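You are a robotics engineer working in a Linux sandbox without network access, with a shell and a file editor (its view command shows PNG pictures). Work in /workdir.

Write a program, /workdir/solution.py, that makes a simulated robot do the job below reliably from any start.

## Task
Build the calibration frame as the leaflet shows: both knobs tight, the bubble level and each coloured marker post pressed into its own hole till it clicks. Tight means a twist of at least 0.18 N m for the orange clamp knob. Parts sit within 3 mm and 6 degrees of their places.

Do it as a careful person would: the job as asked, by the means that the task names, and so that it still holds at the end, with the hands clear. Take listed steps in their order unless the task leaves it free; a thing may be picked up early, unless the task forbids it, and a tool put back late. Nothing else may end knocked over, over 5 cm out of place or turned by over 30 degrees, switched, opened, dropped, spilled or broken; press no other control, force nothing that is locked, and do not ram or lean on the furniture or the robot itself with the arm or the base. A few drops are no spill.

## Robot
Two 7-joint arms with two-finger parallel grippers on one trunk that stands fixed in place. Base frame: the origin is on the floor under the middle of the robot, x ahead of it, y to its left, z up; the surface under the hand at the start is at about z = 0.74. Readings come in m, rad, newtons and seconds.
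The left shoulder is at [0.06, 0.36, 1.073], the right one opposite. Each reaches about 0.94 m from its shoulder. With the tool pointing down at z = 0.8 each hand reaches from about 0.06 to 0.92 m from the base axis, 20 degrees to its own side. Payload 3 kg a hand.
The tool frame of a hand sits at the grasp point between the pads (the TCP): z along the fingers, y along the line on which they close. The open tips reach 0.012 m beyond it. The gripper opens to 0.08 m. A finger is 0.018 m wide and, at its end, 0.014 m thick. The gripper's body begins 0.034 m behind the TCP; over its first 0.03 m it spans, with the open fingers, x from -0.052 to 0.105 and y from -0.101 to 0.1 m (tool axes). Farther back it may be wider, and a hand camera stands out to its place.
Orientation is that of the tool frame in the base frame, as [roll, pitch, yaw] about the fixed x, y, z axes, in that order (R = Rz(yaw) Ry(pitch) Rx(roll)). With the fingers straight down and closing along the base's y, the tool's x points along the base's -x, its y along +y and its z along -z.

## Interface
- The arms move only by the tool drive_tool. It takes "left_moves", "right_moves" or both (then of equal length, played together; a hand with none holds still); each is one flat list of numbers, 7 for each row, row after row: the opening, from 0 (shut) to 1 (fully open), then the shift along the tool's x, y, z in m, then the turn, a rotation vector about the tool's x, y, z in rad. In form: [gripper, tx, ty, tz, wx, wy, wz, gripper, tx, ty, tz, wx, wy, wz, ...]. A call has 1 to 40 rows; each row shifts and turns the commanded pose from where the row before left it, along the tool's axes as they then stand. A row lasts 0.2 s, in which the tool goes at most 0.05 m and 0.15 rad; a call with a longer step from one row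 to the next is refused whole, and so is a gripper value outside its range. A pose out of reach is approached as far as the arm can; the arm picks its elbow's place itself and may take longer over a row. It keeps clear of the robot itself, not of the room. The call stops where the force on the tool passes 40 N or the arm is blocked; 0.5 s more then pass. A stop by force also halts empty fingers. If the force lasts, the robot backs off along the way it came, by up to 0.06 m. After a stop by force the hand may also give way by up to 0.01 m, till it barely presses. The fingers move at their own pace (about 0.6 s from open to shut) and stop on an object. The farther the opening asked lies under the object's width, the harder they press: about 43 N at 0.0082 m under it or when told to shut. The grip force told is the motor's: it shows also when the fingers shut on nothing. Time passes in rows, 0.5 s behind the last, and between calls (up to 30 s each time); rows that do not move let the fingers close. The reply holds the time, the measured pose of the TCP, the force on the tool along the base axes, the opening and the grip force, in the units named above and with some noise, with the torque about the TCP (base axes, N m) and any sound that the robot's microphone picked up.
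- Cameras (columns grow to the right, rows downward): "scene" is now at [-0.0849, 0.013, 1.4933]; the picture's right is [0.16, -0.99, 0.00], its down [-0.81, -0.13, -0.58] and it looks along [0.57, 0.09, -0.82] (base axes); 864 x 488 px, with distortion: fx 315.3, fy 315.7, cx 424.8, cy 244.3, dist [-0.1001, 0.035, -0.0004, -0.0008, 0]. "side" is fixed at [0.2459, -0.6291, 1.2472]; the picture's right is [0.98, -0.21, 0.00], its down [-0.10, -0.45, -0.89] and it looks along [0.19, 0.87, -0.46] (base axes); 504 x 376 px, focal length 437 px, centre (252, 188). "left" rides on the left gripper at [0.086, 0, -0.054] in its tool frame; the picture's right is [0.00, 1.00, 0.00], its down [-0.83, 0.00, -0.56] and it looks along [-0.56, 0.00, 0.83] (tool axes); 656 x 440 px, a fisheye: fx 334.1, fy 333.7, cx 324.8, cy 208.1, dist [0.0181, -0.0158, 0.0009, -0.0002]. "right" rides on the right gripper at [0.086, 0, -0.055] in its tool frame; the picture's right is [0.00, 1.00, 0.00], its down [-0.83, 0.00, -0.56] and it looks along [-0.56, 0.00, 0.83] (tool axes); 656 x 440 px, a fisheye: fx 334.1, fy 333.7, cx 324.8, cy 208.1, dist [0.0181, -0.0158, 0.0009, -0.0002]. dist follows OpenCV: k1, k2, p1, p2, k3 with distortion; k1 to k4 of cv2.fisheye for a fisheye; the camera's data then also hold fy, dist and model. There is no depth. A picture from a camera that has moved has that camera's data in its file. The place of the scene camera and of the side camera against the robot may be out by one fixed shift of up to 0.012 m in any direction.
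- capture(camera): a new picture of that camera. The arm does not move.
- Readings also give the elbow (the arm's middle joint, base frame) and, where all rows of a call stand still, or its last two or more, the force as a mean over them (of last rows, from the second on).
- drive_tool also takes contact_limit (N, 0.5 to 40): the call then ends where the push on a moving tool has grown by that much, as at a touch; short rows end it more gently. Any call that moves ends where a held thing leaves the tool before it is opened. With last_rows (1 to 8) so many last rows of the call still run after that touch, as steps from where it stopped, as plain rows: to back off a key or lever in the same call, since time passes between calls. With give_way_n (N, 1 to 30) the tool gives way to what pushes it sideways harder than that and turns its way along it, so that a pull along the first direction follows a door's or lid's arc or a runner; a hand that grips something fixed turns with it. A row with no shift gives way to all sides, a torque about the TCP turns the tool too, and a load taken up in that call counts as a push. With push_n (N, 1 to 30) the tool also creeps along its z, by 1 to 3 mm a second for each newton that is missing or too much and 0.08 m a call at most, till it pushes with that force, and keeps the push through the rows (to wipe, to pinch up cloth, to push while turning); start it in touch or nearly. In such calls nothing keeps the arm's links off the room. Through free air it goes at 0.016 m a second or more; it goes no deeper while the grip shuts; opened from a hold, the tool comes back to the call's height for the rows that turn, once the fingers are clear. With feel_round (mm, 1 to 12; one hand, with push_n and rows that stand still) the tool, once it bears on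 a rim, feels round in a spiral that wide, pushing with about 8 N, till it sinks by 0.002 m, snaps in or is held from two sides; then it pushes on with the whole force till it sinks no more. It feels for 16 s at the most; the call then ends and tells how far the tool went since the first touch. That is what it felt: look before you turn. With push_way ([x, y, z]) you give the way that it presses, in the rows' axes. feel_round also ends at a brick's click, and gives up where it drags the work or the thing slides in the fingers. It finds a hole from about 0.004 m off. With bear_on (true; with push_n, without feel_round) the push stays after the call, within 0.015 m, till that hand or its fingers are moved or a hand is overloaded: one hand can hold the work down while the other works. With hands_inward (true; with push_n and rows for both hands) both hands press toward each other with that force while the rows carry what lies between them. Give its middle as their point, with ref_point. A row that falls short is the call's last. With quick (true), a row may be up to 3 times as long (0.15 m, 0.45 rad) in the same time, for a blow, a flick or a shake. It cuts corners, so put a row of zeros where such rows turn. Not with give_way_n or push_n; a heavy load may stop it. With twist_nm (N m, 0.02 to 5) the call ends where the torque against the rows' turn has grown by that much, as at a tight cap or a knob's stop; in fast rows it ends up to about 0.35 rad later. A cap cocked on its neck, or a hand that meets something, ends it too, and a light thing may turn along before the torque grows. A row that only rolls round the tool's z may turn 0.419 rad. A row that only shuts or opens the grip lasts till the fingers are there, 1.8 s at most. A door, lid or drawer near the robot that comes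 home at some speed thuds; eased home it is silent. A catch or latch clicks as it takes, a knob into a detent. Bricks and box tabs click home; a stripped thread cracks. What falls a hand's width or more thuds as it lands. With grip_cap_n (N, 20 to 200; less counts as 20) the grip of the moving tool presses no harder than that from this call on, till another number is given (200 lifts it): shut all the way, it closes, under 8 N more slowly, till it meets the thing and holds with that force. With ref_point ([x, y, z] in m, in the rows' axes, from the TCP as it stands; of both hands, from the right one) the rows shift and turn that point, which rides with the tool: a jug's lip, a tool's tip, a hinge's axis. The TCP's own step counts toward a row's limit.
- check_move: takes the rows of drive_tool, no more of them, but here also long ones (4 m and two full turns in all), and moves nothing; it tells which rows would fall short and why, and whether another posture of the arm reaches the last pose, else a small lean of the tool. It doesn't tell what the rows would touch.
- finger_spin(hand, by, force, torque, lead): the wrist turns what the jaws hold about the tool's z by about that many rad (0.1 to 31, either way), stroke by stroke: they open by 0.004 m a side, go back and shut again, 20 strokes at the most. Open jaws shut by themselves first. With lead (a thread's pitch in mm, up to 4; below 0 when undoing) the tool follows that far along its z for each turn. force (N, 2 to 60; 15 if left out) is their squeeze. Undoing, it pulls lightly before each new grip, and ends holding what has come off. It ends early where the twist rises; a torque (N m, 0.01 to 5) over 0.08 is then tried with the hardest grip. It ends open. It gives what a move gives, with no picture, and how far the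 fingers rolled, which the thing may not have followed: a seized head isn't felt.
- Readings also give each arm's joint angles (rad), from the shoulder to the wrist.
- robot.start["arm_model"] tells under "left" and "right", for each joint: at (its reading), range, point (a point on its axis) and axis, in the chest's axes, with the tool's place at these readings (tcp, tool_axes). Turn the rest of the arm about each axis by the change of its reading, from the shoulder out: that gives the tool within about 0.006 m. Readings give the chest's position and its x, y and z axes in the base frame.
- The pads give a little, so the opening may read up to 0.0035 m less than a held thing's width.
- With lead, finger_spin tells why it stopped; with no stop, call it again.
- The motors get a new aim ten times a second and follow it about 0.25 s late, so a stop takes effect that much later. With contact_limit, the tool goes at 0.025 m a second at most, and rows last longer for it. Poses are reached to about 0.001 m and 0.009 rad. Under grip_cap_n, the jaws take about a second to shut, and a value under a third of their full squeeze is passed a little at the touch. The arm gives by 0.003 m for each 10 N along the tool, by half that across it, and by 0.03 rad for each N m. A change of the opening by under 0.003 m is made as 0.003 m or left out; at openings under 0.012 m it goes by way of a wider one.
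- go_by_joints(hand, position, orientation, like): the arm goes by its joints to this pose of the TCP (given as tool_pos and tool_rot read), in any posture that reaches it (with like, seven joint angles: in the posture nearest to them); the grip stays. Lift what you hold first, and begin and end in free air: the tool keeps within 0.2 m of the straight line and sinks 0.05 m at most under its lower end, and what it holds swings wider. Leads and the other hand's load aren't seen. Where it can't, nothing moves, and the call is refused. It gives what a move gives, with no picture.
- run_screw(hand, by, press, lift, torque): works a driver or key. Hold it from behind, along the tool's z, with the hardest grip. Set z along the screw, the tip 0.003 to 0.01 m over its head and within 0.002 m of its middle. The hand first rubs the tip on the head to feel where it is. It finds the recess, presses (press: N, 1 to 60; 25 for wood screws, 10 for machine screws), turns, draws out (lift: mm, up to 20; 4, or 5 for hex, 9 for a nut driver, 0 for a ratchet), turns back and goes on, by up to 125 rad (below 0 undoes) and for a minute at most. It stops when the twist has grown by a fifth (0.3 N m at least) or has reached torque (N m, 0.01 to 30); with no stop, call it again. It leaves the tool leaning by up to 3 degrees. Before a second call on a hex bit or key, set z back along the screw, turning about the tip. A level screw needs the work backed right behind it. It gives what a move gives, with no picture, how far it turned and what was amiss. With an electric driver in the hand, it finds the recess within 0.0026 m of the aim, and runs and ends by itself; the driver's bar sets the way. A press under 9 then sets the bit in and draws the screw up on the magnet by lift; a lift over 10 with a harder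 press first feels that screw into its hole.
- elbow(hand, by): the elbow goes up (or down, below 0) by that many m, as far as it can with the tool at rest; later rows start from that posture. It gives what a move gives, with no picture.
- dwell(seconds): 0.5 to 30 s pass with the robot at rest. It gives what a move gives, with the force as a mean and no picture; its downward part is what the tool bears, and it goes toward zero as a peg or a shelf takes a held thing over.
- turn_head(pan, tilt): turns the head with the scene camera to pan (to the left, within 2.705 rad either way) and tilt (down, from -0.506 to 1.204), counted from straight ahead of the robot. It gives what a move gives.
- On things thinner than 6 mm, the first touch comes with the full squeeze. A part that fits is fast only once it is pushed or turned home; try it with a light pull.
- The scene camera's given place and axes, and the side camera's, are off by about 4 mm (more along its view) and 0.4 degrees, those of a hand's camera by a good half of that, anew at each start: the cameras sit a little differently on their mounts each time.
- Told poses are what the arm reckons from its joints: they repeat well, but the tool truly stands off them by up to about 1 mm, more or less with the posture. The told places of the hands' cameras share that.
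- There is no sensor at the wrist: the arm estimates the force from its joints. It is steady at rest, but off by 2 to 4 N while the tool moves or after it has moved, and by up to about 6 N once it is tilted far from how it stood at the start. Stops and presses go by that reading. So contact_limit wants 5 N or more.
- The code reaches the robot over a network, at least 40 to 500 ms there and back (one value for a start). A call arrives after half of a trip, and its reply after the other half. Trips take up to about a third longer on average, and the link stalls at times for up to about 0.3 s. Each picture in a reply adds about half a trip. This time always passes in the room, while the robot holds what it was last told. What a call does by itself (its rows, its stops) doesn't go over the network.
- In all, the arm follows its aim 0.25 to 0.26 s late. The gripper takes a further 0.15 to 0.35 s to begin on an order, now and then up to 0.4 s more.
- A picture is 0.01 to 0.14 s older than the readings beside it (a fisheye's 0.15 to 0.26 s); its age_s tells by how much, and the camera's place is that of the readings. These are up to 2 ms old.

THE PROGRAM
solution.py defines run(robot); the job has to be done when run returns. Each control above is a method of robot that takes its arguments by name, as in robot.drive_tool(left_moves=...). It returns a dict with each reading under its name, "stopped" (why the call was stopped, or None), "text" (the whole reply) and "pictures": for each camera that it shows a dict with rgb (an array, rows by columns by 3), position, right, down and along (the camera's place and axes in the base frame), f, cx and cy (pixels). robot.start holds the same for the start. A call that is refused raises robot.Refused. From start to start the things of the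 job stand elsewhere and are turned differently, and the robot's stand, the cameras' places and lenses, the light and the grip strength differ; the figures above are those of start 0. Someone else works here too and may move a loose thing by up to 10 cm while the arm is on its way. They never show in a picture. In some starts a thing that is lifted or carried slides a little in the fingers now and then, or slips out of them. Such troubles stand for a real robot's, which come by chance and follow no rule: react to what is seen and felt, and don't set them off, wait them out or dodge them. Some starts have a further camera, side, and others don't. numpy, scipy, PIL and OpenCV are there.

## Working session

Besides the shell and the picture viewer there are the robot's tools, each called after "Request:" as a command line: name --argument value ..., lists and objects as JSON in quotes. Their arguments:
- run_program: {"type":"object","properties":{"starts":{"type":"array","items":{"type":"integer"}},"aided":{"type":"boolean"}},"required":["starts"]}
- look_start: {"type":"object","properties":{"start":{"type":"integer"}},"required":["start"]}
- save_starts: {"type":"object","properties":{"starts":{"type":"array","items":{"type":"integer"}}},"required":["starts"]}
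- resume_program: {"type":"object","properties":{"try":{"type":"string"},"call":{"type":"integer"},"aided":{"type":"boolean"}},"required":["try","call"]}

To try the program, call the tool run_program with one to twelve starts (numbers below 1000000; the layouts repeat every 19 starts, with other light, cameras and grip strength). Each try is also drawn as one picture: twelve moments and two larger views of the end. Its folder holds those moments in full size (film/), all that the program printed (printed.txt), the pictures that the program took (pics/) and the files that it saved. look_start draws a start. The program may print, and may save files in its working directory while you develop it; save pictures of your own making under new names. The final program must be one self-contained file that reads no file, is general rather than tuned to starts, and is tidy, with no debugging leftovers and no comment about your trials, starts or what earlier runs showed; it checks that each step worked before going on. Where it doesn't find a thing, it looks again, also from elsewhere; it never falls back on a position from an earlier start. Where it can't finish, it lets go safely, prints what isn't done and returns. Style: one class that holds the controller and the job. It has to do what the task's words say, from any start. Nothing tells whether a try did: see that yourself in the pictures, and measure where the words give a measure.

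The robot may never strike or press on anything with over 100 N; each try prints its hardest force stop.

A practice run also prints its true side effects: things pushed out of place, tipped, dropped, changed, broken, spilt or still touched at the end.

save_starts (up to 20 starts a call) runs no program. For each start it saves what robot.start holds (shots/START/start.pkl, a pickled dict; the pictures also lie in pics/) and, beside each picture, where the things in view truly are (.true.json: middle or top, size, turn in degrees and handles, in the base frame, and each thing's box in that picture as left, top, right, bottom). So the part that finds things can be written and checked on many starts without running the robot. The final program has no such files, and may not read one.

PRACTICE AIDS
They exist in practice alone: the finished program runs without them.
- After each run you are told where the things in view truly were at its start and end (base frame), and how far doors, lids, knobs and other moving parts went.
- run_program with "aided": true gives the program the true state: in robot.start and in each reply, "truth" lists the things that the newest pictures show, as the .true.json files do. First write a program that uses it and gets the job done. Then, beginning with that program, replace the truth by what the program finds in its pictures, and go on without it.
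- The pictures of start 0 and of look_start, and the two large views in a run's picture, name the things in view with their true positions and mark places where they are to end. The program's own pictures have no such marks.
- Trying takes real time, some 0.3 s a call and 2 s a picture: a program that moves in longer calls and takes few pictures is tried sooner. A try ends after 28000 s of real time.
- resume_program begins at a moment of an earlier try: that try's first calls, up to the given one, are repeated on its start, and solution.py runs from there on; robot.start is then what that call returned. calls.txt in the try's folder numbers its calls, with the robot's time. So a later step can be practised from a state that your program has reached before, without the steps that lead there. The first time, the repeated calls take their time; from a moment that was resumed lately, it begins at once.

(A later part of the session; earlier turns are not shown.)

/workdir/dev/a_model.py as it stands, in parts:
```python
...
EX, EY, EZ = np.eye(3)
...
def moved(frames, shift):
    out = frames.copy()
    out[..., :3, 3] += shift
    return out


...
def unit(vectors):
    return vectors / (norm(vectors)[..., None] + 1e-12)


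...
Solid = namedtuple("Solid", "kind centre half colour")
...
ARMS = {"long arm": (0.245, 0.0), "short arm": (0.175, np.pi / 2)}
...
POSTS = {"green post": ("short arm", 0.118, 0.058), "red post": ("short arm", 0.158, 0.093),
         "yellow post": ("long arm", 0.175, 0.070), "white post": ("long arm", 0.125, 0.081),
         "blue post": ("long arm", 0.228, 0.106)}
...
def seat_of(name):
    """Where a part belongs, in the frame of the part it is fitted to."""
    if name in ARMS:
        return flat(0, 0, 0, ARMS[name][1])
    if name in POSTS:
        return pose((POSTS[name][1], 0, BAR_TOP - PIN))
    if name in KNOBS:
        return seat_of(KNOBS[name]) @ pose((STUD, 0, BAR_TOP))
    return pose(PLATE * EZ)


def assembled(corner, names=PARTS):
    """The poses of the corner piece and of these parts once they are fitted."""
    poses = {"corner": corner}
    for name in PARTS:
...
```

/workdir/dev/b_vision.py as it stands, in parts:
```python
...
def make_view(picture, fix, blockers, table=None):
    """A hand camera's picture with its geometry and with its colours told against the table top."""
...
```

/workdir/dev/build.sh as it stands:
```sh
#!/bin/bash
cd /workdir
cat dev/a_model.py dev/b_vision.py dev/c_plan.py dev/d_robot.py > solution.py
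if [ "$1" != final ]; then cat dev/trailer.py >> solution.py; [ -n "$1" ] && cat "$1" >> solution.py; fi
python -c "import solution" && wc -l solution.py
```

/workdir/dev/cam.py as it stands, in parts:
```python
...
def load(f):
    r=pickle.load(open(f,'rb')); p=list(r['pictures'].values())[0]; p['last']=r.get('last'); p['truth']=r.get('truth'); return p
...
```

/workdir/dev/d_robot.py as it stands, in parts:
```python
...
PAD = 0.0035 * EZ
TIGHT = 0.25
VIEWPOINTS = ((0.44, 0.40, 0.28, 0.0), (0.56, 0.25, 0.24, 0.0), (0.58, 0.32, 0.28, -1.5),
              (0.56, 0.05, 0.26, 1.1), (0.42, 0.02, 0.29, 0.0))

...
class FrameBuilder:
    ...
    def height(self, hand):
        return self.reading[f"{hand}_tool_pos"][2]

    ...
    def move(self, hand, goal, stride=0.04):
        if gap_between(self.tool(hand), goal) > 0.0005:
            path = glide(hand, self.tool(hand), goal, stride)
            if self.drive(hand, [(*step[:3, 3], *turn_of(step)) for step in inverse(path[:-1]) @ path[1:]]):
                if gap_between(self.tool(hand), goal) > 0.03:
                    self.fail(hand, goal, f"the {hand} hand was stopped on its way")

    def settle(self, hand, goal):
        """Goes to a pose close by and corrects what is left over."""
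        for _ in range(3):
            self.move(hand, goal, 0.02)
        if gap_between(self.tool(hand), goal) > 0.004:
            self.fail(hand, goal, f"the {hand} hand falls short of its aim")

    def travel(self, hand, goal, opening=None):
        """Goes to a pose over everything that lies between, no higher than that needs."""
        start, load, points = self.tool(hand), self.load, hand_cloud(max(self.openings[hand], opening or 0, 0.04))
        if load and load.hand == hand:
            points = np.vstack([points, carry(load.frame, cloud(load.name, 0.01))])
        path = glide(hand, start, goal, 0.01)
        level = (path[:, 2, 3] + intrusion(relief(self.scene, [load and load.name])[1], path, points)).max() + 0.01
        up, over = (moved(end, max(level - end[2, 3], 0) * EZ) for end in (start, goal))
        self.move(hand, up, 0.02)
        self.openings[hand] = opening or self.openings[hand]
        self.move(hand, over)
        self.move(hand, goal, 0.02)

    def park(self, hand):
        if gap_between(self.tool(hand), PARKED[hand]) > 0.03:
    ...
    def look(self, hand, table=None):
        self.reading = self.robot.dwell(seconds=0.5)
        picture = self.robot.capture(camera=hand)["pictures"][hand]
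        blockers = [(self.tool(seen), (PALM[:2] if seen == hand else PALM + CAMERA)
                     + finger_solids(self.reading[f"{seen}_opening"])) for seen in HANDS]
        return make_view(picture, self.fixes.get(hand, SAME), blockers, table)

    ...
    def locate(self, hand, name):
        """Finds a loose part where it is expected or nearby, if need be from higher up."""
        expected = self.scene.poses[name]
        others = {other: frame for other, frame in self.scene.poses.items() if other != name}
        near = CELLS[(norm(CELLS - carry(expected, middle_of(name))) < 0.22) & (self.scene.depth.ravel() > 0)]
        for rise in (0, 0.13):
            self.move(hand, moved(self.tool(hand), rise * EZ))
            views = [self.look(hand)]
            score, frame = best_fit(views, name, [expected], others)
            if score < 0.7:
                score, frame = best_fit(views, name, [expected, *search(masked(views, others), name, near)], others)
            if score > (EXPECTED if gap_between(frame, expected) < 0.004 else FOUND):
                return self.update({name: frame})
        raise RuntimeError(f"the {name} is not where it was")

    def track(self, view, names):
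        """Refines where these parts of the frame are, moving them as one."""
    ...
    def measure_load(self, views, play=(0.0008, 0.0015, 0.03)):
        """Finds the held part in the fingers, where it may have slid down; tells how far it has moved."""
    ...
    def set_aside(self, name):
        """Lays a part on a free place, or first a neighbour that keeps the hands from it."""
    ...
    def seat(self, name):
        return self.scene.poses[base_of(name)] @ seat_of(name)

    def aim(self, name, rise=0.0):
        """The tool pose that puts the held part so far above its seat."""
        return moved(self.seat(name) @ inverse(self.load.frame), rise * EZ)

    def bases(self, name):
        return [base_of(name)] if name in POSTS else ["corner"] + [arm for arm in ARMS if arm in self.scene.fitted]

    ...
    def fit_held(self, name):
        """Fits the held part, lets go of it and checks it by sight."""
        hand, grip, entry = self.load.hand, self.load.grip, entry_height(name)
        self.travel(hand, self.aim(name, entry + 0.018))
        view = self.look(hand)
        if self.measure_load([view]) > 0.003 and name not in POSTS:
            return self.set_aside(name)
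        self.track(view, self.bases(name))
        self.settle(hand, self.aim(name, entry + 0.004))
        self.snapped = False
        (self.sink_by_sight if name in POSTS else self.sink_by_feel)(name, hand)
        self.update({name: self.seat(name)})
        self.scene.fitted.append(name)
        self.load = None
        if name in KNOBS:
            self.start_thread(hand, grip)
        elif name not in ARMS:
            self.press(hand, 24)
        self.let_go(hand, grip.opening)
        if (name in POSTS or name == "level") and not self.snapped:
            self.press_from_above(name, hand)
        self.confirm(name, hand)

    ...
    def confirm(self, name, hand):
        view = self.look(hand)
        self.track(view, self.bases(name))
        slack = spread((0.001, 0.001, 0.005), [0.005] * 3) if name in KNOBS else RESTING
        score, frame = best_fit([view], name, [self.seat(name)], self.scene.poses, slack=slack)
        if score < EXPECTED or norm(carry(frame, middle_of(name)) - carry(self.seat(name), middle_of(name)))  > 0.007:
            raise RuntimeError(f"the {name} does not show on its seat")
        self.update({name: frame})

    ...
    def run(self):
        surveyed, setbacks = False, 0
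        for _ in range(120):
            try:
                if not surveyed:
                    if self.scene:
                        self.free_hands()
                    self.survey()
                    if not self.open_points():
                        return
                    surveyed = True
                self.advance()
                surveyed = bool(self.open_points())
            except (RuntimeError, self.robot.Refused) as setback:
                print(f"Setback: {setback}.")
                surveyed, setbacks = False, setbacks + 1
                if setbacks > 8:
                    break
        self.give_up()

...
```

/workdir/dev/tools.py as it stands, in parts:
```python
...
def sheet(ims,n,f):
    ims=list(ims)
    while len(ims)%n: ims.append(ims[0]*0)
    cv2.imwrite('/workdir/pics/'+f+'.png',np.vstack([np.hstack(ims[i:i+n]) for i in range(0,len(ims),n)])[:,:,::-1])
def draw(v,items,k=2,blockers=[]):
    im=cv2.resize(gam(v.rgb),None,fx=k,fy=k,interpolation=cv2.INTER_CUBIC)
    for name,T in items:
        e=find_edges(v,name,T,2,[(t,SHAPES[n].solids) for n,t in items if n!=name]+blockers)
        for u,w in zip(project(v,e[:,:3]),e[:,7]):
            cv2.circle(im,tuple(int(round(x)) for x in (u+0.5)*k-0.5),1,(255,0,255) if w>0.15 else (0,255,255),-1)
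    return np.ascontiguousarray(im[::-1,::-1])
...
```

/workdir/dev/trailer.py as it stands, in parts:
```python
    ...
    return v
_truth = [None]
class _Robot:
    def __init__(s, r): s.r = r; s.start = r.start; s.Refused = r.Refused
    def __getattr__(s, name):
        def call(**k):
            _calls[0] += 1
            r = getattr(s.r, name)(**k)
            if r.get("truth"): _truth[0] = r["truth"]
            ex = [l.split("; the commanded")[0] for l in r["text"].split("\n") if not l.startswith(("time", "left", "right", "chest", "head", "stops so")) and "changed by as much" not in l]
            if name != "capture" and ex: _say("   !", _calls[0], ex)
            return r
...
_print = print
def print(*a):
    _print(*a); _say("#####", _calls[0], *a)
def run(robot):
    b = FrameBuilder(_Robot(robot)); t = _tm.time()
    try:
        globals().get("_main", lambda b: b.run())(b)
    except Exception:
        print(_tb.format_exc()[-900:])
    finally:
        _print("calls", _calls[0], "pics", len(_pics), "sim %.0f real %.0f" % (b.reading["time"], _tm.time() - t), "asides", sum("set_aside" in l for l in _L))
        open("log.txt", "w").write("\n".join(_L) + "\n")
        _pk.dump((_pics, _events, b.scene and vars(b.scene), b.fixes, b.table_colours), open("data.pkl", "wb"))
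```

```bash
cd /workdir; head -120 runs/021_start0/log.txt | cut -c1-220
```

```text
0 0s survey()
36 55s take(corner,plan(0.8 left left w0.037))
      fit p10 corner 0.78 [0.4, 0.2, 0.1] [-0.0, -0.0, -0.2]
44   lower(left,0.7669,0.0050) -> -0.0004  z=26.5 F=[-1.0, -0.5, -0.3] o=51.1 g=0.1
46  close_on(left,<[434.7, 72.3, 766.9] y115 t0>,.) -> None  z=26.4 F=[1.0, -2.9, 0.4] o=37.7 g=42.8
47 100s put_down(<[560.0, 15.0, 740.0] y105 t0>)
53  lower(left,0.7669) -> -0.0004  z=26.5 F=[0.3, -0.7, -7.5] o=37.7 g=43.2
      fit p11 corner 0.86 [-0.9, -2.1, 0.1] [-0.0, -0.0, -0.2]
57 113s take(long arm,plan(0.0 left left w0.026))
      fit p12 long a 0.62 [-0.5, 0.4, 0.1] [0.0, -0.0, -0.1]
      fit p12 long a 0.62 [-0.5, 0.4, 0.1] [0.0, -0.0, -0.1]
      fit p12 long a 0.62 [-0.3, 0.1, 0.1] [0.0, -0.0, -0.6]
      fit p12 long a 0.19 [2.2, -1.0, 0.0] [0.0, 0.0, 3.8]
      fit p12 long a 0.24 [0.3, 1.6, -0.0] [0.0, 0.0, -2.8]
65   lower(left,0.7674,0.0050) -> -0.0001  z=27.3 F=[-0.7, -0.5, 0.8] o=40.0 g=0.0
67  close_on(left,<[553.1, 432.0, 767.4] y-169 t0>,.) -> None  z=27.4 F=[0.2, -0.1, -0.3] o=25.5 g=43.5
68 126s fit_held(long arm)
      fit p13 long a 0.57 [1.7, 0.3, -5.3] [-4.3, -1.1, -0.3]
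      fit p13 long a 0.57 [1.7, 0.2, -1.4] [-4.3, -1.2, -0.3]
      fit p13 long a 0.57 [1.7, 0.1, 2.5] [-4.3, -1.2, -0.3]
73  measure_load(.) -> 0.0088 
73 132s  set_aside(long arm)
73 132s   take(long arm,plan(2.1 left left w0.026))
73 132s   put_down(<[620.0, 380.0, 740.0] y180 t0>)
79    lower(left,0.7674) -> 0.0003  z=27.7 F=[-1.0, 0.3, 1.3] o=25.5 g=43.3
      fit p14 long a 0.69 [-0.5, -0.4, 0.1] [-0.0, -0.0, -0.4]
      fit p14 long a 0.69 [-0.5, -0.4, 0.1] [-0.0, -0.0, -0.4]
      fit p14 long a 0.69 [0.5, -1.1, 0.1] [-0.0, -0.0, 2.0]
      fit p14 long a 0.24 [1.2, 2.1, 0.0] [-0.0, 0.0, 1.4]
      fit p14 long a 0.23 [2.6, -1.8, -0.0] [0.0, 0.0, 1.3]
83 145s take(long arm,plan(0.0 left left w0.026))
      fit p15 long a 0.63 [0.1, -0.3, 0.1] [0.0, -0.0, -0.0]
      fit p15 long a 0.63 [0.1, -0.3, 0.1] [0.0, -0.0, -0.0]
      fit p15 long a 0.22 [3.0, -2.1, -0.0] [-0.0, -0.0, 3.8]
      fit p15 long a 0.63 [-0.5, 0.3, 0.1] [0.0, -0.0, 2.0]
      fit p15 long a 0.23 [-4.8, -1.2, -0.0] [0.0, 0.0, 2.0]
91   lower(left,0.7674,0.0050) -> -0.0006  z=26.8 F=[0.3, -1.2, -0.5] o=39.6 g=0.1
93  close_on(left,<[541.6, 378.9, 767.4] y180 t0>,.) -> None  z=26.8 F=[-0.9, 0.2, 2.2] o=25.5 g=42.9
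94 157s fit_held(long arm)
      fit p16 long a 0.60 [1.1, 0.2, 0.9] [0.3, 0.1, -0.1]
      fit p16 long a 0.60 [1.2, 0.2, 4.8] [0.3, 0.0, -0.1]
      fit p16 long a 0.40 [1.1, -0.1, 8.2] [1.6, 0.4, -0.3]
99  measure_load(.) -> 0.0013 
      fit p16 corner 0.12 [2.8, 2.1, -0.0] [0.0, -0.0, 0.7]
      fit p16 corner 0.12 [-2.3, -0.7, 0.0] [-0.0, 0.0, 0.9]
      fit p16 corner 0.13 [2.4, -2.8, 0.0] [0.0, 0.0, 2.0]
      fit p16 corner 0.13 [7.5, -0.0, -0.0] [0.0, -0.0, 1.7]
      fit p16 corner 0.12 [7.9, 4.8, -0.0] [0.0, -0.0, 0.4]
      fit p16 corner 0.11 [2.9, 7.4, -0.0] [0.0, -0.0, 0.1]
      fit p16 corner 0.11 [-1.9, 4.1, -0.0] [0.0, -0.0, -0.4]
##### 99 Setback: the frame is not where it was.
99 163s free_hands()
101 166s  set_aside(long arm)
101 166s   take(long arm,plan(2.1 left left w0.026))
101 166s   put_down(<[620.0, 380.0, 740.0] y180 t0>)
108    lower(left,0.7663) -> 0.0008  z=27.1 F=[-0.2, -0.6, 0.8] o=25.5 g=43.3
      fit p17 long a 0.63 [-0.1, -0.6, 0.1] [-0.0, -0.0, 0.1]
      fit p17 long a 0.63 [-0.1, -0.6, 0.1] [-0.0, -0.0, 0.1]
      fit p17 long a 0.23 [-0.5, -1.4, 0.0] [-0.0, -0.0, 2.4]
      fit p17 long a 0.63 [-0.3, -1.8, 0.1] [-0.0, -0.0, 0.7]
      fit p17 long a 0.22 [-2.3, 1.4, -0.0] [-0.0, 0.0, -0.5]
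112 180s survey()
147 234s take(long arm,plan(0.0 left left w0.026))
      fit p28 long a 0.63 [-0.0, 0.1, 0.0] [-0.0, 0.0, -0.0]
      fit p28 long a 0.63 [-0.0, 0.1, 0.0] [-0.0, 0.0, -0.0]
      fit p28 long a 0.63 [-0.2, 0.0, 0.0] [-0.0, -0.0, 2.4]
      fit p28 long a 0.22 [0.1, -1.5, -0.0] [0.0, -0.0, 4.4]
      fit p28 long a 0.21 [3.3, -2.9, 0.0] [0.0, -0.0, 4.8]
155   lower(left,0.7673,0.0050) -> -0.0000  z=27.3 F=[-0.9, 0.0, 0.7] o=39.6 g=0.1
157  close_on(left,<[541.9, 379.1, 767.3] y-180 t0>,.) -> None  z=27.2 F=[-0.1, -0.3, 1.0] o=25.5 g=42.1
158 267s fit_held(long arm)
      fit p29 long a 0.60 [1.0, 0.3, 0.4] [0.2, 0.0, 0.3]
      fit p29 long a 0.60 [1.0, 0.2, 4.4] [0.2, 0.0, 0.3]
      fit p29 long a 0.52 [1.0, 0.2, 8.3] [1.4, 0.4, 0.0]
163  measure_load(.) -> 0.0020 
      fit p29 corner 0.12 [1.7, 1.5, -0.0] [0.0, -0.0, 0.3]
      fit p29 corner 0.12 [-3.4, -1.3, 0.0] [-0.0, 0.0, 0.5]
      fit p29 corner 0.13 [1.3, -3.3, 0.0] [0.0, 0.0, 1.6]
      fit p29 corner 0.13 [6.4, -0.6, -0.0] [0.0, -0.0, 1.4]
      fit p29 corner 0.13 [6.7, 4.1, -0.0] [0.0, -0.0, -0.1]
      fit p29 corner 0.13 [1.4, 7.1, -0.0] [0.0, -0.0, 0.0]
      fit p29 corner 0.12 [-3.0, 3.5, -0.0] [-0.0, -0.0, -0.8]
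##### 163 Setback: the frame is not where it was.
163 273s free_hands()
165 276s  set_aside(long arm)
165 276s   take(long arm,plan(2.1 left left w0.026))
165 276s   put_down(<[620.0, 380.0, 740.0] y180 t0>)
172    lower(left,0.7666) -> 0.0009  z=27.5 F=[-1.7, -0.3, 1.6] o=25.5 g=43.2
      fit p30 long a 0.63 [0.3, -1.2, 0.1] [-0.0, -0.0, -0.4]
      fit p30 long a 0.63 [0.3, -1.2, 0.1] [-0.0, -0.0, -0.4]
      fit p30 long a 0.63 [-0.3, -0.4, 0.1] [-0.0, -0.0, -2.6]
      fit p30 long a 0.25 [-0.1, -1.9, -0.0] [-0.0, -0.0, -1.7]
      fit p30 long a 0.18 [0.3, 1.7, 0.0] [-0.0, 0.0, -8.4]
176 290s survey()
211 343s take(long arm,plan(0.0 left left w0.026))
      fit p41 long a 0.63 [-0.6, 0.4, 0.1] [-0.0, -0.0, -0.0]
      fit p41 long a 0.63 [-0.6, 0.4, 0.1] [-0.0, -0.0, -0.0]
      fit p41 long a 0.63 [-0.2, 1.8, 0.1] [-0.0, -0.0, -0.9]
      fit p41 long a 0.18 [0.2, -2.5, 0.0] [0.0, -0.0, 4.9]
      fit p41 long a 0.20 [3.1, 1.0, 0.0] [0.0, 0.0, -3.1]
219   lower(left,0.7674,0.0050) -> -0.0004  z=27.0 F=[0.1, 0.4, -0.3] o=39.6 g=0.1
221  close_on(left,<[542.2, 378.4, 767.4] y180 t0>,.) -> None  z=27.3 F=[-0.2, -1.2, -1.0] o=25.5 g=43.1
222 377s fit_held(long arm)
      fit p42 long a 0.60 [1.3, 0.4, -3.2] [-2.7, -0.7, -0.1]
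      fit p42 long a 0.60 [1.4, 0.3, 0.7] [-2.7, -0.8, -0.1]
      fit p42 long a 0.60 [1.4, 0.2, 4.6] [-2.7, -0.8, -0.1]
227  measure_load(.) -> 0.0059 
227 382s  set_aside(long arm)
227 382s   take(long arm,plan(2.1 left left w0.026))
227 382s   put_down(<[620.0, 380.0, 740.0] y180 t0>)
234    lower(left,0.7670) -> 0.0007  z=27.7 F=[-0.8, 0.0, -2.7] o=25.5 g=43.0
      fit p43 long a 0.69 [0.3, -1.5, 0.0] [0.0, -0.0, 0.4]
      fit p43 long a 0.69 [0.3, -1.5, 0.0] [0.0, -0.0, 0.4]
      fit p43 long a 0.69 [-0.1, 1.4, 0.0] [-0.0, -0.0, -0.1]
      fit p43 long a 0.20 [0.1, 1.0, -0.0] [-0.0, -0.0, -4.6]
      fit p43 long a 0.26 [-2.4, 2.3, 0.0] [-0.0, 0.0, 0.6]
238 396s take(long arm,plan(0.0 left left w0.026))
      fit p44 long a 0.63 [0.2, -0.1, 0.0] [-0.0, 0.0, -0.0]
      fit p44 long a 0.63 [0.2, -0.1, 0.0] [-0.0, 0.0, -0.0]
      fit p44 long a 0.63 [-0.3, -0.0, 0.0] [-0.0, 0.0, -3.0]
```

View /workdir/runs/021_start0/film.png

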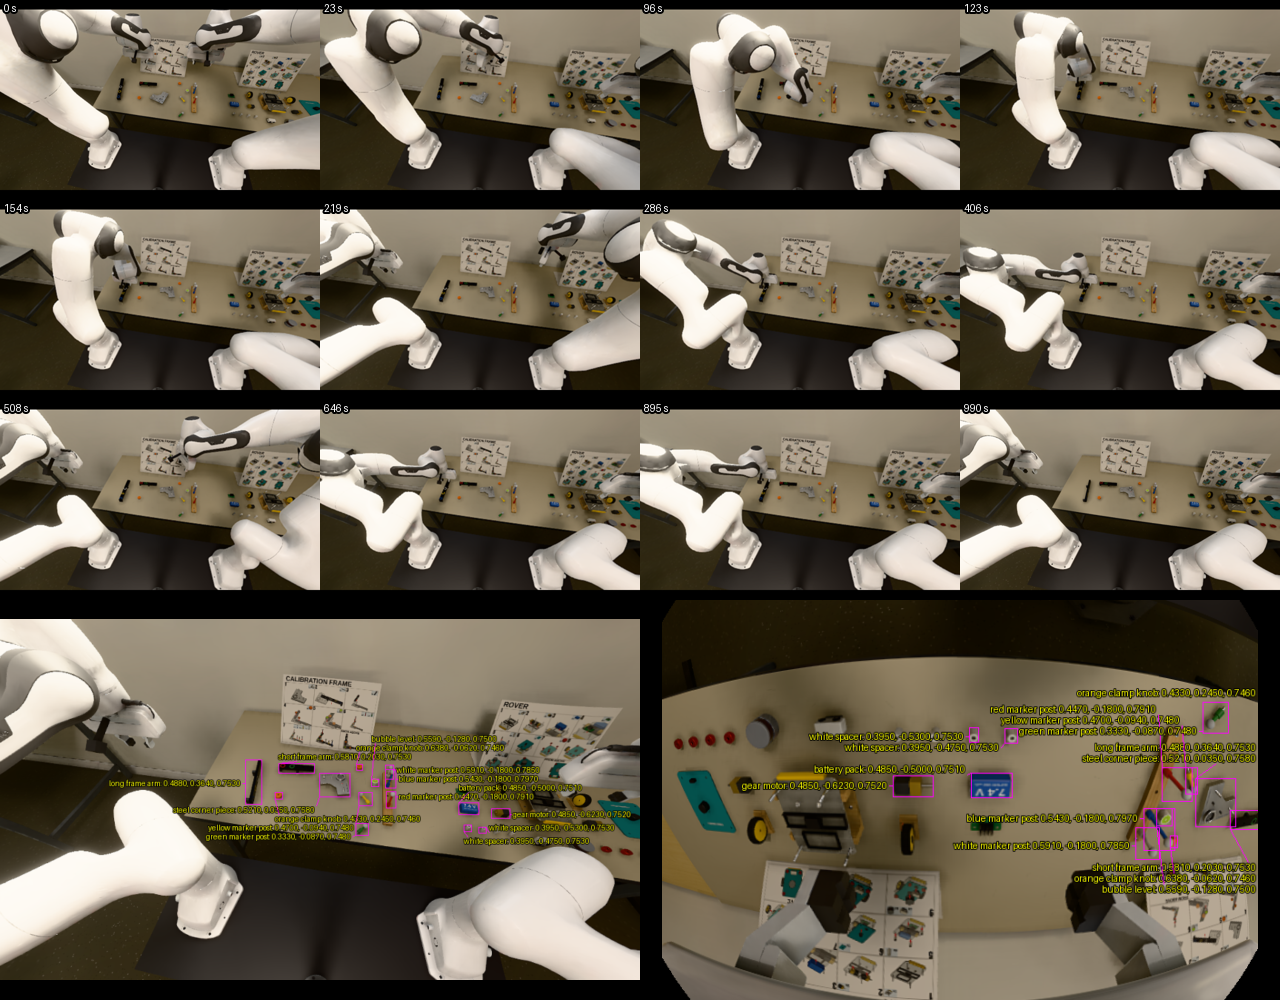

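```bash
cd /workdir; cat >> dev/tools.py <<'EOF'
class Run:
    def __init__(s,tag):
        s.dir=glob.glob('/workdir/runs/%s'%tag)[0]
        s.pics,s.events,s.scene,s.fixes,s.tables=pickle.load(open(s.dir+'/data.pkl','rb'))
    def view(s,n):
        p,fix,bl,table,truth=s.pics[n]
        v=make_view(p,fix,[(t,[Solid(*x) for x in ss]) for t,ss in bl],table); v.rgb=p['rgb']; v.truth=truth; v.number=n; v.tools=[t for t,_ in bl]; return v
    def fits(s,n): return [e for e in s.events if n in e[0]]
    def best(s,n):
        out={}
        for e in s.fits(n):
            for name,T in e[5][1].items():
                if name not in out or e[5][0]>out[name][0]: out[name]=(e[5][0],T)
        return out
    def im(s,n,k=1.5,crop=None):
        v=s.view(n); im=draw(v,[(a,b[1]) for a,b in s.best(n).items()],k)
        cv2.putText(im,'p%d'%n,(10,30),0,1,(255,255,255),2)
        return im
EOF
cat > dev/v.py <<'EOF'
exec(open('/workdir/dev/tools.py').read())
r=Run(sys.argv[1]); ns=[int(x) for x in sys.argv[2:]]
k=2 if len(ns)==1 else 1.2 if len(ns)<=4 else 0.8
sheet([r.im(n,k) for n in ns],1 if len(ns)==1 else 2 if len(ns)<=4 else 3,'v')
EOF
python dev/v.py 021_start0 11 12 13 16; sed -n 120,400p runs/021_start0/log.txt | grep -v "fit p" | grep -n -B6 -A3 slipped | cut -c1-200
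```

```text
47-##### 431 Setback: the frame is not where it was.
48-431 693s free_hands()
49-433 697s  set_aside(long arm)
50-433 697s   take(long arm,plan(2.1 left left w0.026))
51-433 697s   put_down(<[620.0, 380.0, 740.0] y180 t0>)
52-   ! 435 ['stopped in row 2 (left hand): the held thing left the tool']
53:##### 435 Setback: the long arm slipped out of the fingers.
54-435 701s free_hands()
55-438 705s survey()
56-473 759s take(long arm,plan(0.0 left left w0.026))
--
67-500 815s survey()
68-535 870s take(long arm,plan(0.0 left left w0.026))
69-543   lower(left,0.7673,0.0050) -> -0.0000  z=27.3 F=[0.1, 0.1, 0.0] o=39.6 g=0.0
70-545  close_on(left,<[541.5, 379.2, 767.3] y180 t0>,.) -> None  z=27.7 F=[-0.5, 0.3, 1.2] o=25.5 g=43.0
71-546 906s fit_held(long arm)
72-   ! 547 ['stopped in row 2 (left hand): the held thing left the tool']
73:##### 547 Setback: the long arm slipped out of the fingers.
74-547 907s free_hands()
75-550 911s survey()
76-585 965s set_aside(long arm)
```

View /workdir/pics/v.png

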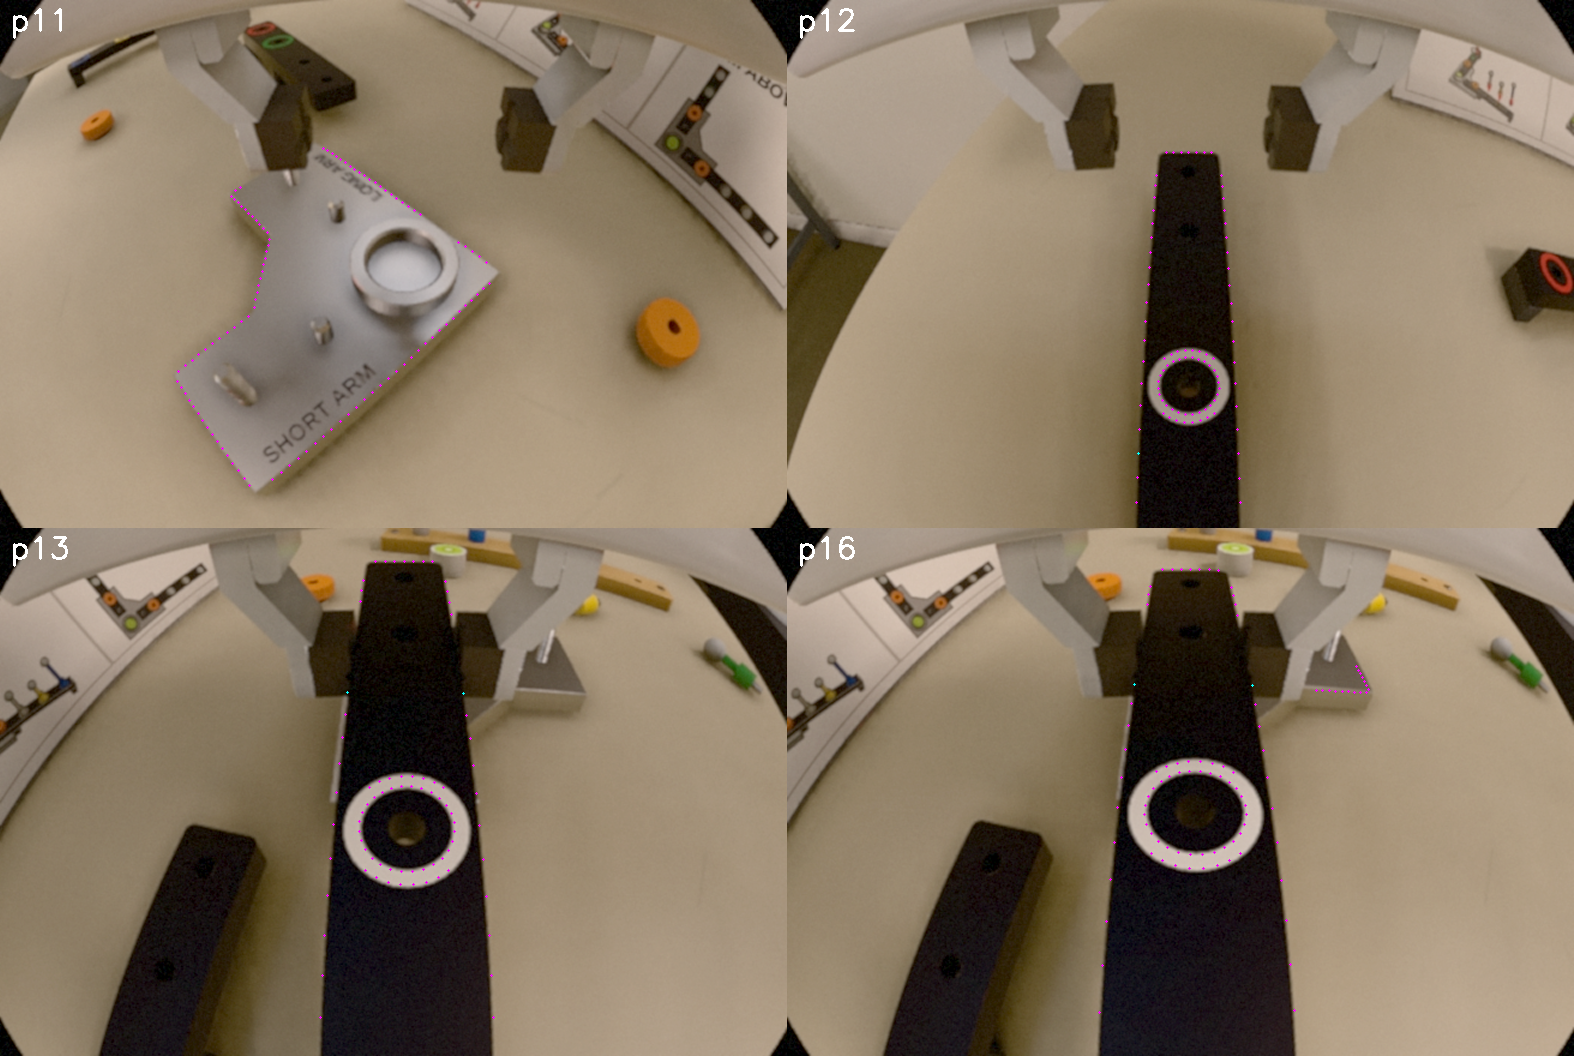

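```bash
cd /workdir; grep -B3 "measure_load" runs/021_start0/log.txt | grep -v "^--" | awk 'NR%4==1 || NR%4==0' | cut -c1-200; sed -n 430,437p runs/021_start0/calls.txt | cut -c1-400; sed -n 545,549p runs/021_start0/calls.txt | cut -c1-400; tail -12 runs/021_start0/log.txt | cut -c1-200; ls runs/021_start0 runs/021_start0/film; python dev/v.py 021_start0 89 90 101 102 
```

```text
      fit p13 long a 0.57 [1.7, 0.3, -5.3] [-4.3, -1.1, -0.3]
73  measure_load(.) -> 0.0088 
      fit p16 long a 0.60 [1.1, 0.2, 0.9] [0.3, 0.1, -0.1]
99  measure_load(.) -> 0.0013 
      fit p29 long a 0.60 [1.0, 0.3, 0.4] [0.2, 0.0, 0.3]
163  measure_load(.) -> 0.0020 
      fit p42 long a 0.60 [1.3, 0.4, -3.2] [-2.7, -0.7, -0.1]
227  measure_load(.) -> 0.0059 
      fit p45 long a 0.58 [1.7, 0.0, -4.9] [-4.5, -1.2, -0.1]
254  measure_load(.) -> 0.0102 
      fit p48 long a 0.60 [1.4, 0.3, -0.3] [-0.2, -0.0, -0.2]
281  measure_load(.) -> 0.0013 
      fit p61 long a 0.60 [1.3, 0.9, 0.2] [-0.1, 0.0, -0.1]
345  measure_load(.) -> 0.0015 
      fit p74 long a 0.56 [1.0, 0.3, -5.1] [-3.8, -1.0, -0.0]
405  measure_load(.) -> 0.0076 
      fit p77 long a 0.60 [1.3, -0.0, 0.5] [0.3, 0.1, 0.1]
431  measure_load(.) -> 0.0019 
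      fit p89 long a 0.60 [1.4, 0.6, -0.5] [-0.0, 0.0, -0.1]
489  measure_load(.) -> 0.0015 
430 693.4 s dwell
431 693.5 s capture
432 695.3 s drive_tool
433 696.9 s drive_tool
434 699.8 s drive_tool
435 701.0 s drive_tool
436 702.2 s drive_tool
437 703.8 s drive_tool
545 904.7 s drive_tool
546 906.1 s drive_tool
547 907.3 s drive_tool
548 908.5 s drive_tool
549 910.1 s drive_tool
543   lower(left,0.7673,0.0050) -> -0.0000  z=27.3 F=[0.1, 0.1, 0.0] o=39.6 g=0.0
545  close_on(left,<[541.5, 379.2, 767.3] y180 t0>,.) -> None  z=27.7 F=[-0.5, 0.3, 1.2] o=25.5 g=43.0
546 906s fit_held(long arm)
   ! 547 ['stopped in row 2 (left hand): the held thing left the tool']
##### 547 Setback: the long arm slipped out of the fingers.
547 907s free_hands()
550 911s survey()
585 965s set_aside(long arm)
##### 585 Setback: neither hand can move the long arm.
585 965s give_up()
585 965s  free_hands()
##### 587 Not done: the long arm is not fitted; the short arm is not fitted; the first knob is not fitted; the second knob is not fitted; the level is not fitted; the green post is not fitted; the red
runs/021_start0:
calls.txt
data.pkl
film
film.png
log.txt
pics
printed.txt
solution.py

runs/021_start0/film:
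00_0s.png
01_23s.png
02_96s.png
03_123s.png
04_154s.png
05_219s.png
06_286s.png
07_406s.png
08_508s.png
09_646s.png
10_895s.png
11_990s.png
```

View /workdir/pics/v.png

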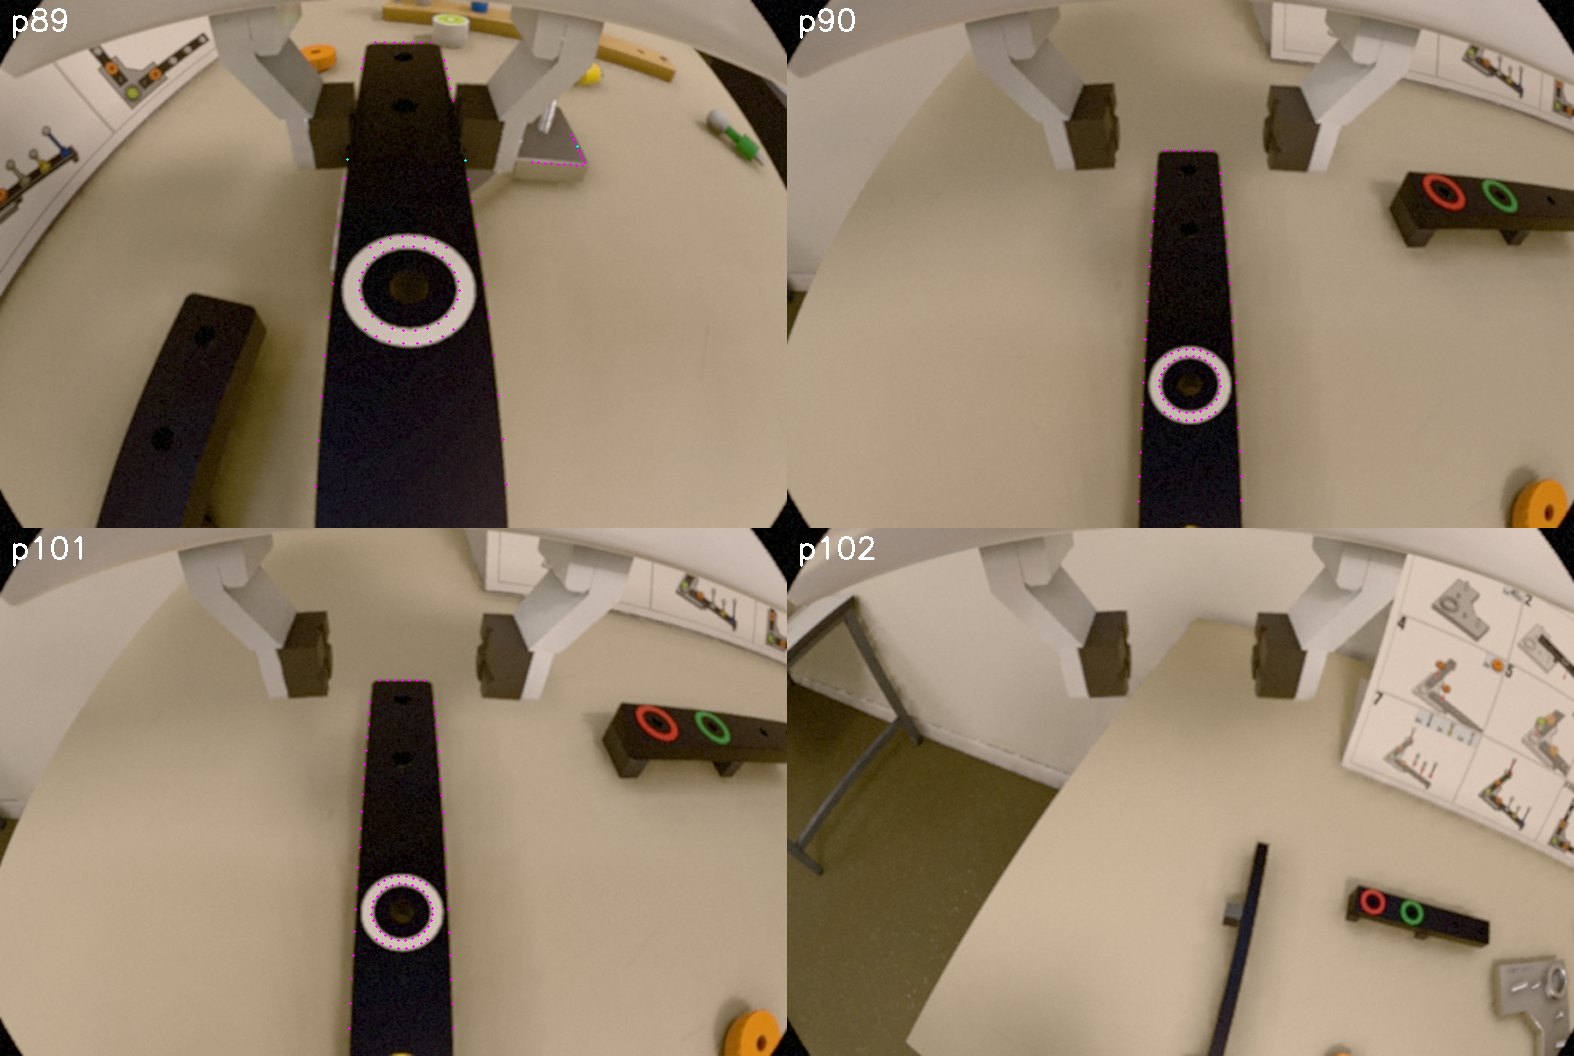

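```bash
cd /workdir; python - <<'EOF'
import re
p='dev/d_robot.py'; s=open(p).read()
s=s.replace('''    def travel(self, hand, goal, opening=None):
        """Goes to a pose over everything that lies between, no higher than that needs."""''','''    def travel(self, hand, goal, opening=None, descend=True):
        """Goes to a pose over everything that lies between, no higher than that needs."""''')
s=s.replace('''        self.move(hand, over)
        self.move(hand, goal, 0.02)
''','''        self.move(hand, over)
        if descend:
            self.move(hand, goal, 0.02)
''')
s=s.replace('''            if score < 0.7:
''','''            if score < 0.58:
''')
s=s.replace('''        self.travel(hand, self.aim(name, entry + 0.018))
        view = self.look(hand)
        if self.measure_load([view]) > 0.003 and name not in POSTS:
            return self.set_aside(name)
        self.track(view, self.bases(name))
        self.settle(hand, self.aim(name, entry + 0.004))
''','''        if name in ARMS:
            outside = unit(self.seat(name)[:3, 0] - self.scene.poses["corner"][:3, :2].sum(1))
            self.travel(hand, moved(self.aim(name, entry + 0.03), 0.045 * outside), descend=False)
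        else:
            self.travel(hand, self.aim(name, entry + 0.018))
        view = self.look(hand)
        if self.measure_load([view]) > 0.02 and name not in POSTS:
            return self.set_aside(name)
        self.track(view, self.bases(name))
        self.move(hand, moved(self.aim(name), (self.height(hand) - self.aim(name)[2, 3]) * EZ), 0.02)
        self.settle(hand, self.aim(name, entry + 0.004))
''')
s=s.replace("if setbacks > 8:","if setbacks > SETBACKS:").replace("TIGHT = 0.25\n","TIGHT = 0.25\nSETBACKS = 8\n").replace("))  > 0.007",")) > 0.007")
open(p,'w').write(s)
p='dev/trailer.py'; s=open(p).read()
s=s.replace('''            if r.get("truth"): _truth[0] = r["truth"]
''','''            if r.get("truth"): _truth[0] = r["truth"]
            if name != "capture": _states.append((_calls[0], name, k, {a: b for a, b in r.items() if a not in ("pictures", "truth")}))
''').replace("_truth = [None]\n","_truth = [None]; _states = []\nSETBACKS = 2\n")
s=s.replace('''        _pk.dump((_pics''','''        _pk.dump(_states, open("states.pkl", "wb"))
        _pk.dump((_pics''')
s=s.replace('''def print(*a):
    _print(*a);''','''def print(*a):
    _print(*[str(x)[:110] if str(x).startswith("Not done") else x for x in a]);''')
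open(p,'w').write(s)
EOF
dev/build.sh
```

```text
1639 solution.py
```

Request:
run_program --starts '[1,2,4,5]' --aided true

```text
start 1: the program ran to its end; ended at 852 s after 579 calls; force stops 0; side effects: none; picture: runs/022_start1/film.png
truly, at the start (base frame, m): steel corner piece middle [0.536, 0.118, 0.758], turned 18.0 degrees; long frame arm middle [0.544, 0.311, 0.753], turned -160.0 degrees; short frame arm middle [0.724, 0.199, 0.753], turned 72.0 degrees; orange clamp knob middle [0.561, -0.159, 0.746], turned 72.0 degrees; orange clamp knob middle [0.71, -0.141, 0.746], turned 77.0 degrees; bubble level middle [0.729, 0.075, 0.75], turned 179.0 degrees; yellow marker post middle [0.737, 0.006, 0.748], turned 66.0 degrees; red marker post middle [0.547, -0.28, 0.791], turned 180.0 degrees; green marker post middle [0.759, -0.218, 0.748], turned 33.0 degrees; blue marker post middle [0.643, -0.28, 0.797], turned 180.0 degrees; white marker post middle [0.691, -0.28, 0.785], turned 180.0 degrees
truly, at the end (base frame, m): steel corner piece middle [0.511, 0.078, 0.759], turned -61.0 degrees; long frame arm middle [0.538, -0.026, 0.753], turned -59.0 degrees; short frame arm middle [0.556, 0.139, 0.753], turned 30.0 degrees; orange clamp knob middle [0.504, 0.03, 0.772], turned 70.0 degrees; orange clamp knob middle [0.53, 0.124, 0.772], turned 100.0 degrees; bubble level middle [0.659, 0.042, 0.75], turned -180.0 degrees; yellow marker post middle [0.737, 0.006, 0.748], turned 66.0 degrees; red marker post middle [0.547, -0.28, 0.791], turned 180.0 degrees; green marker post middle [0.759, -0.218, 0.748], turned 33.0 degrees; blue marker post middle [0.643, -0.28, 0.797], turned 180.0 degrees; white marker post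 middle [0.691, -0.28, 0.785], turned 180.0 degrees; white spacer middle [0.495, -0.575, 0.753], turned -90.0 degrees; white spacer middle [0.495, -0.63, 0.753], turned -90.0 degrees
Setback: the first knob is not held as it should be.
Setback: the level is not held as it should be.
Setback: the corner is not to be seen.
Not done: the long arm is not fitted; the short arm is not fitted; the first knob is not fitted; the second kn
calls 579 pics 55 sim 852 real 1437 asides 2

start 2: the program ran to its end; ended at 858 s after 579 calls; force stops 0; side effects: none; picture: runs/022_start2/film.png
truly, at the start (base frame, m): steel corner piece middle [0.632, 0.019, 0.758], turned -174.0 degrees; long frame arm middle [0.672, 0.282, 0.753], turned 60.0 degrees; short frame arm middle [0.505, 0.021, 0.753], turned 100.0 degrees; orange clamp knob middle [0.524, 0.234, 0.746], turned 82.0 degrees; orange clamp knob middle [0.786, 0.149, 0.746], turned -162.0 degrees; bubble level middle [0.834, -0.157, 0.75], turned 131.0 degrees; yellow marker post middle [0.583, -0.136, 0.748], turned 20.0 degrees; red marker post middle [0.597, -0.28, 0.791], turned 180.0 degrees; green marker post middle [0.573, -0.38, 0.748], turned -121.0 degrees; blue marker post middle [0.693, -0.28, 0.797], turned -180.0 degrees; white marker post middle [0.741, -0.28, 0.785], turned -180.0 degrees; white spacer middle [0.545, -0.575, 0.753], turned -90.0 degrees; calibration frame leaflet middle [0.942, 0.106, 0.873], turned -89.0 degrees; battery pack middle [0.635, -0.6, 0.751], turned -90.0 degrees; white spacer middle [0.545, -0.63, 0.753], turned -90.0 degrees; motor board middle [0.725, -0.6, 0.749], turned -90.0 degrees
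truly, at the end (base frame, m): steel corner piece middle [0.594, -0.017, 0.759], turned 119.0 degrees; long frame arm middle [0.569, 0.087, 0.753], turned 120.0 degrees; short frame arm middle [0.549, -0.078, 0.753], turned -150.0 degrees; orange clamp knob middle [0.575, -0.063, 0.772], turned 49.0 degrees; orange clamp knob middle [0.602, 0.031, 0.772], turned 107.0 degrees; bubble level middle [0.696, -0.119, 0.75], turned 161.0 degrees; yellow marker post middle [0.583, -0.136, 0.748], turned 20.0 degrees; red marker post middle [0.597, -0.28, 0.791], turned 180.0 degrees; green marker post middle [0.573, -0.38, 0.748], turned -121.0 degrees; blue marker post middle [0.693, -0.28, 0.797], turned -180.0 degrees; white marker post middle [0.741, -0.28, 0.785], turned -180.0 degrees; white spacer middle [0.545, -0.575, 0.753], turned -90.0 degrees; white spacer middle [0.545, -0.63, 0.753], turned -90.0 degrees
Setback: the level is not held as it should be.
Setback: the first knob is not to be seen.
Setback: the corner is not to be seen.
Not done: the long arm is not fitted; the short arm is not fitted; the first knob is not fitted; the second kn
calls 579 pics 54 sim 858 real 1405 asides 2

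start 4: the program ran to its end; ended at 1014 s after 602 calls; force stops 0; side effects: none; picture: runs/022_start4/film.png
truly, at the start (base frame, m): steel corner piece middle [0.598, 0.088, 0.758], turned -95.0 degrees; long frame arm middle [0.708, 0.277, 0.753], turned -176.0 degrees; short frame arm middle [0.638, 0.387, 0.753], turned -149.0 degrees; orange clamp knob middle [0.548, -0.211, 0.746], turned 95.0 degrees; orange clamp knob middle [0.606, -0.096, 0.746], turned -93.0 degrees; bubble level middle [0.757, 0.018, 0.75], turned -179.0 degrees; yellow marker post middle [0.694, -0.099, 0.748], turned -33.0 degrees; red marker post middle [0.597, -0.28, 0.791], turned 180.0 degrees; green marker post middle [0.829, -0.323, 0.748], turned -69.0 degrees; blue marker post middle [0.693, -0.28, 0.797], turned -180.0 degrees; white marker post middle [0.741, -0.28, 0.785], turned -180.0 degrees; white spacer middle [0.545, -0.575, 0.753], turned -90.0 degrees
truly, at the end (base frame, m): steel corner piece middle [0.548, 0.043, 0.759], turned -90.0 degrees; long frame arm middle [0.518, -0.061, 0.753], turned -90.0 degrees; short frame arm middle [0.617, 0.075, 0.753], turned 2.0 degrees; orange clamp knob middle [0.587, 0.074, 0.772], turned 82.0 degrees; orange clamp knob middle [0.518, 0.005, 0.772], turned -125.0 degrees; bubble level middle [0.518, 0.074, 0.765], turned -178.0 degrees; yellow marker post middle [0.694, -0.099, 0.748], turned -33.0 degrees; red marker post middle [0.597, -0.28, 0.791], turned 180.0 degrees; green marker post middle [0.829, -0.323, 0.748], turned -69.0 degrees; blue marker post middle [0.693, -0.28, 0.797], turned -180.0 degrees; white marker post middle [0.741, -0.28, 0.785], turned -180.0 degrees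; white spacer middle [0.545, -0.575, 0.753], turned -90.0 degrees; white spacer middle [0.545, -0.63, 0.753], turned -90.0 degrees
Setback: the level is not held as it should be.
Setback: the level is not held as it should be.
Setback: the level is not held as it should be.
Not done: the level is not fitted; the green post is not fitted; the red post is not fitted; the yellow post i
calls 602 pics 57 sim 1014 real 1617 asides 2

start 5: the program ran to its end; ended at 1042 s after 639 calls; force stops 0; side effects: none; picture: runs/022_start5/film.png
truly, at the start (base frame, m): steel corner piece middle [0.657, 0.186, 0.758], turned -172.0 degrees; long frame arm middle [0.505, 0.391, 0.753], turned 174.0 degrees; short frame arm middle [0.615, 0.306, 0.753], turned 163.0 degrees; orange clamp knob middle [0.573, -0.12, 0.746], turned -9.0 degrees; orange clamp knob middle [0.463, 0.039, 0.746], turned -74.0 degrees; bubble level middle [0.394, 0.069, 0.75], turned 7.0 degrees; yellow marker post middle [0.45, -0.055, 0.748], turned 42.0 degrees; red marker post middle [0.497, -0.18, 0.791], turned 180.0 degrees; green marker post middle [0.54, 0.063, 0.748], turned -31.0 degrees; blue marker post middle [0.593, -0.18, 0.797], turned -180.0 degrees; white marker post middle [0.641, -0.18, 0.785], turned -180.0 degrees; white spacer middle [0.445, -0.475, 0.753], turned -90.0 degrees; calibration frame leaflet middle [0.855, 0.116, 0.873], turned -96.0 degrees; battery pack middle [0.535, -0.5, 0.751], turned -90.0 degrees
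truly, at the end (base frame, m): steel corner piece middle [0.573, 0.183, 0.759], turned -61.0 degrees; long frame arm middle [0.597, 0.078, 0.753], turned -60.0 degrees; short frame arm middle [0.617, 0.243, 0.753], turned 30.0 degrees; orange clamp knob middle [0.591, 0.228, 0.772], turned 5.0 degrees; orange clamp knob middle [0.565, 0.134, 0.772], turned -105.0 degrees; bubble level middle [0.42, 0.06, 0.75], turned 9.0 degrees; yellow marker post middle [0.45, -0.055, 0.748], turned 42.0 degrees; red marker post middle [0.497, -0.18, 0.791], turned 180.0 degrees; green marker post middle [0.54, 0.063, 0.748], turned -31.0 degrees; blue marker post middle [0.593, -0.18, 0.797], turned -180.0 degrees; white marker post middle [0.641, -0.18, 0.785], turned -180.0 degrees; white spacer middle [0.445, -0.53, 0.753], turned -90.0 degrees; white spacer middle [0.445, -0.475, 0.753], turned -90.0 degrees; battery pack middle [0.535, -0.5, 0.751], turned -90.0 degrees; gear motor middle [0.535, -0.623, 0.752], turned 90.0 degrees
Setback: the level is not held as it should be.
Setback: the level is not held as it should be.
Setback: the corner is not to be seen.
Not done: the long arm is not fitted; the short arm is not fitted; the first knob is not fitted; the second kn
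calls 639 pics 57 sim 1042 real 1727 asides 3
```

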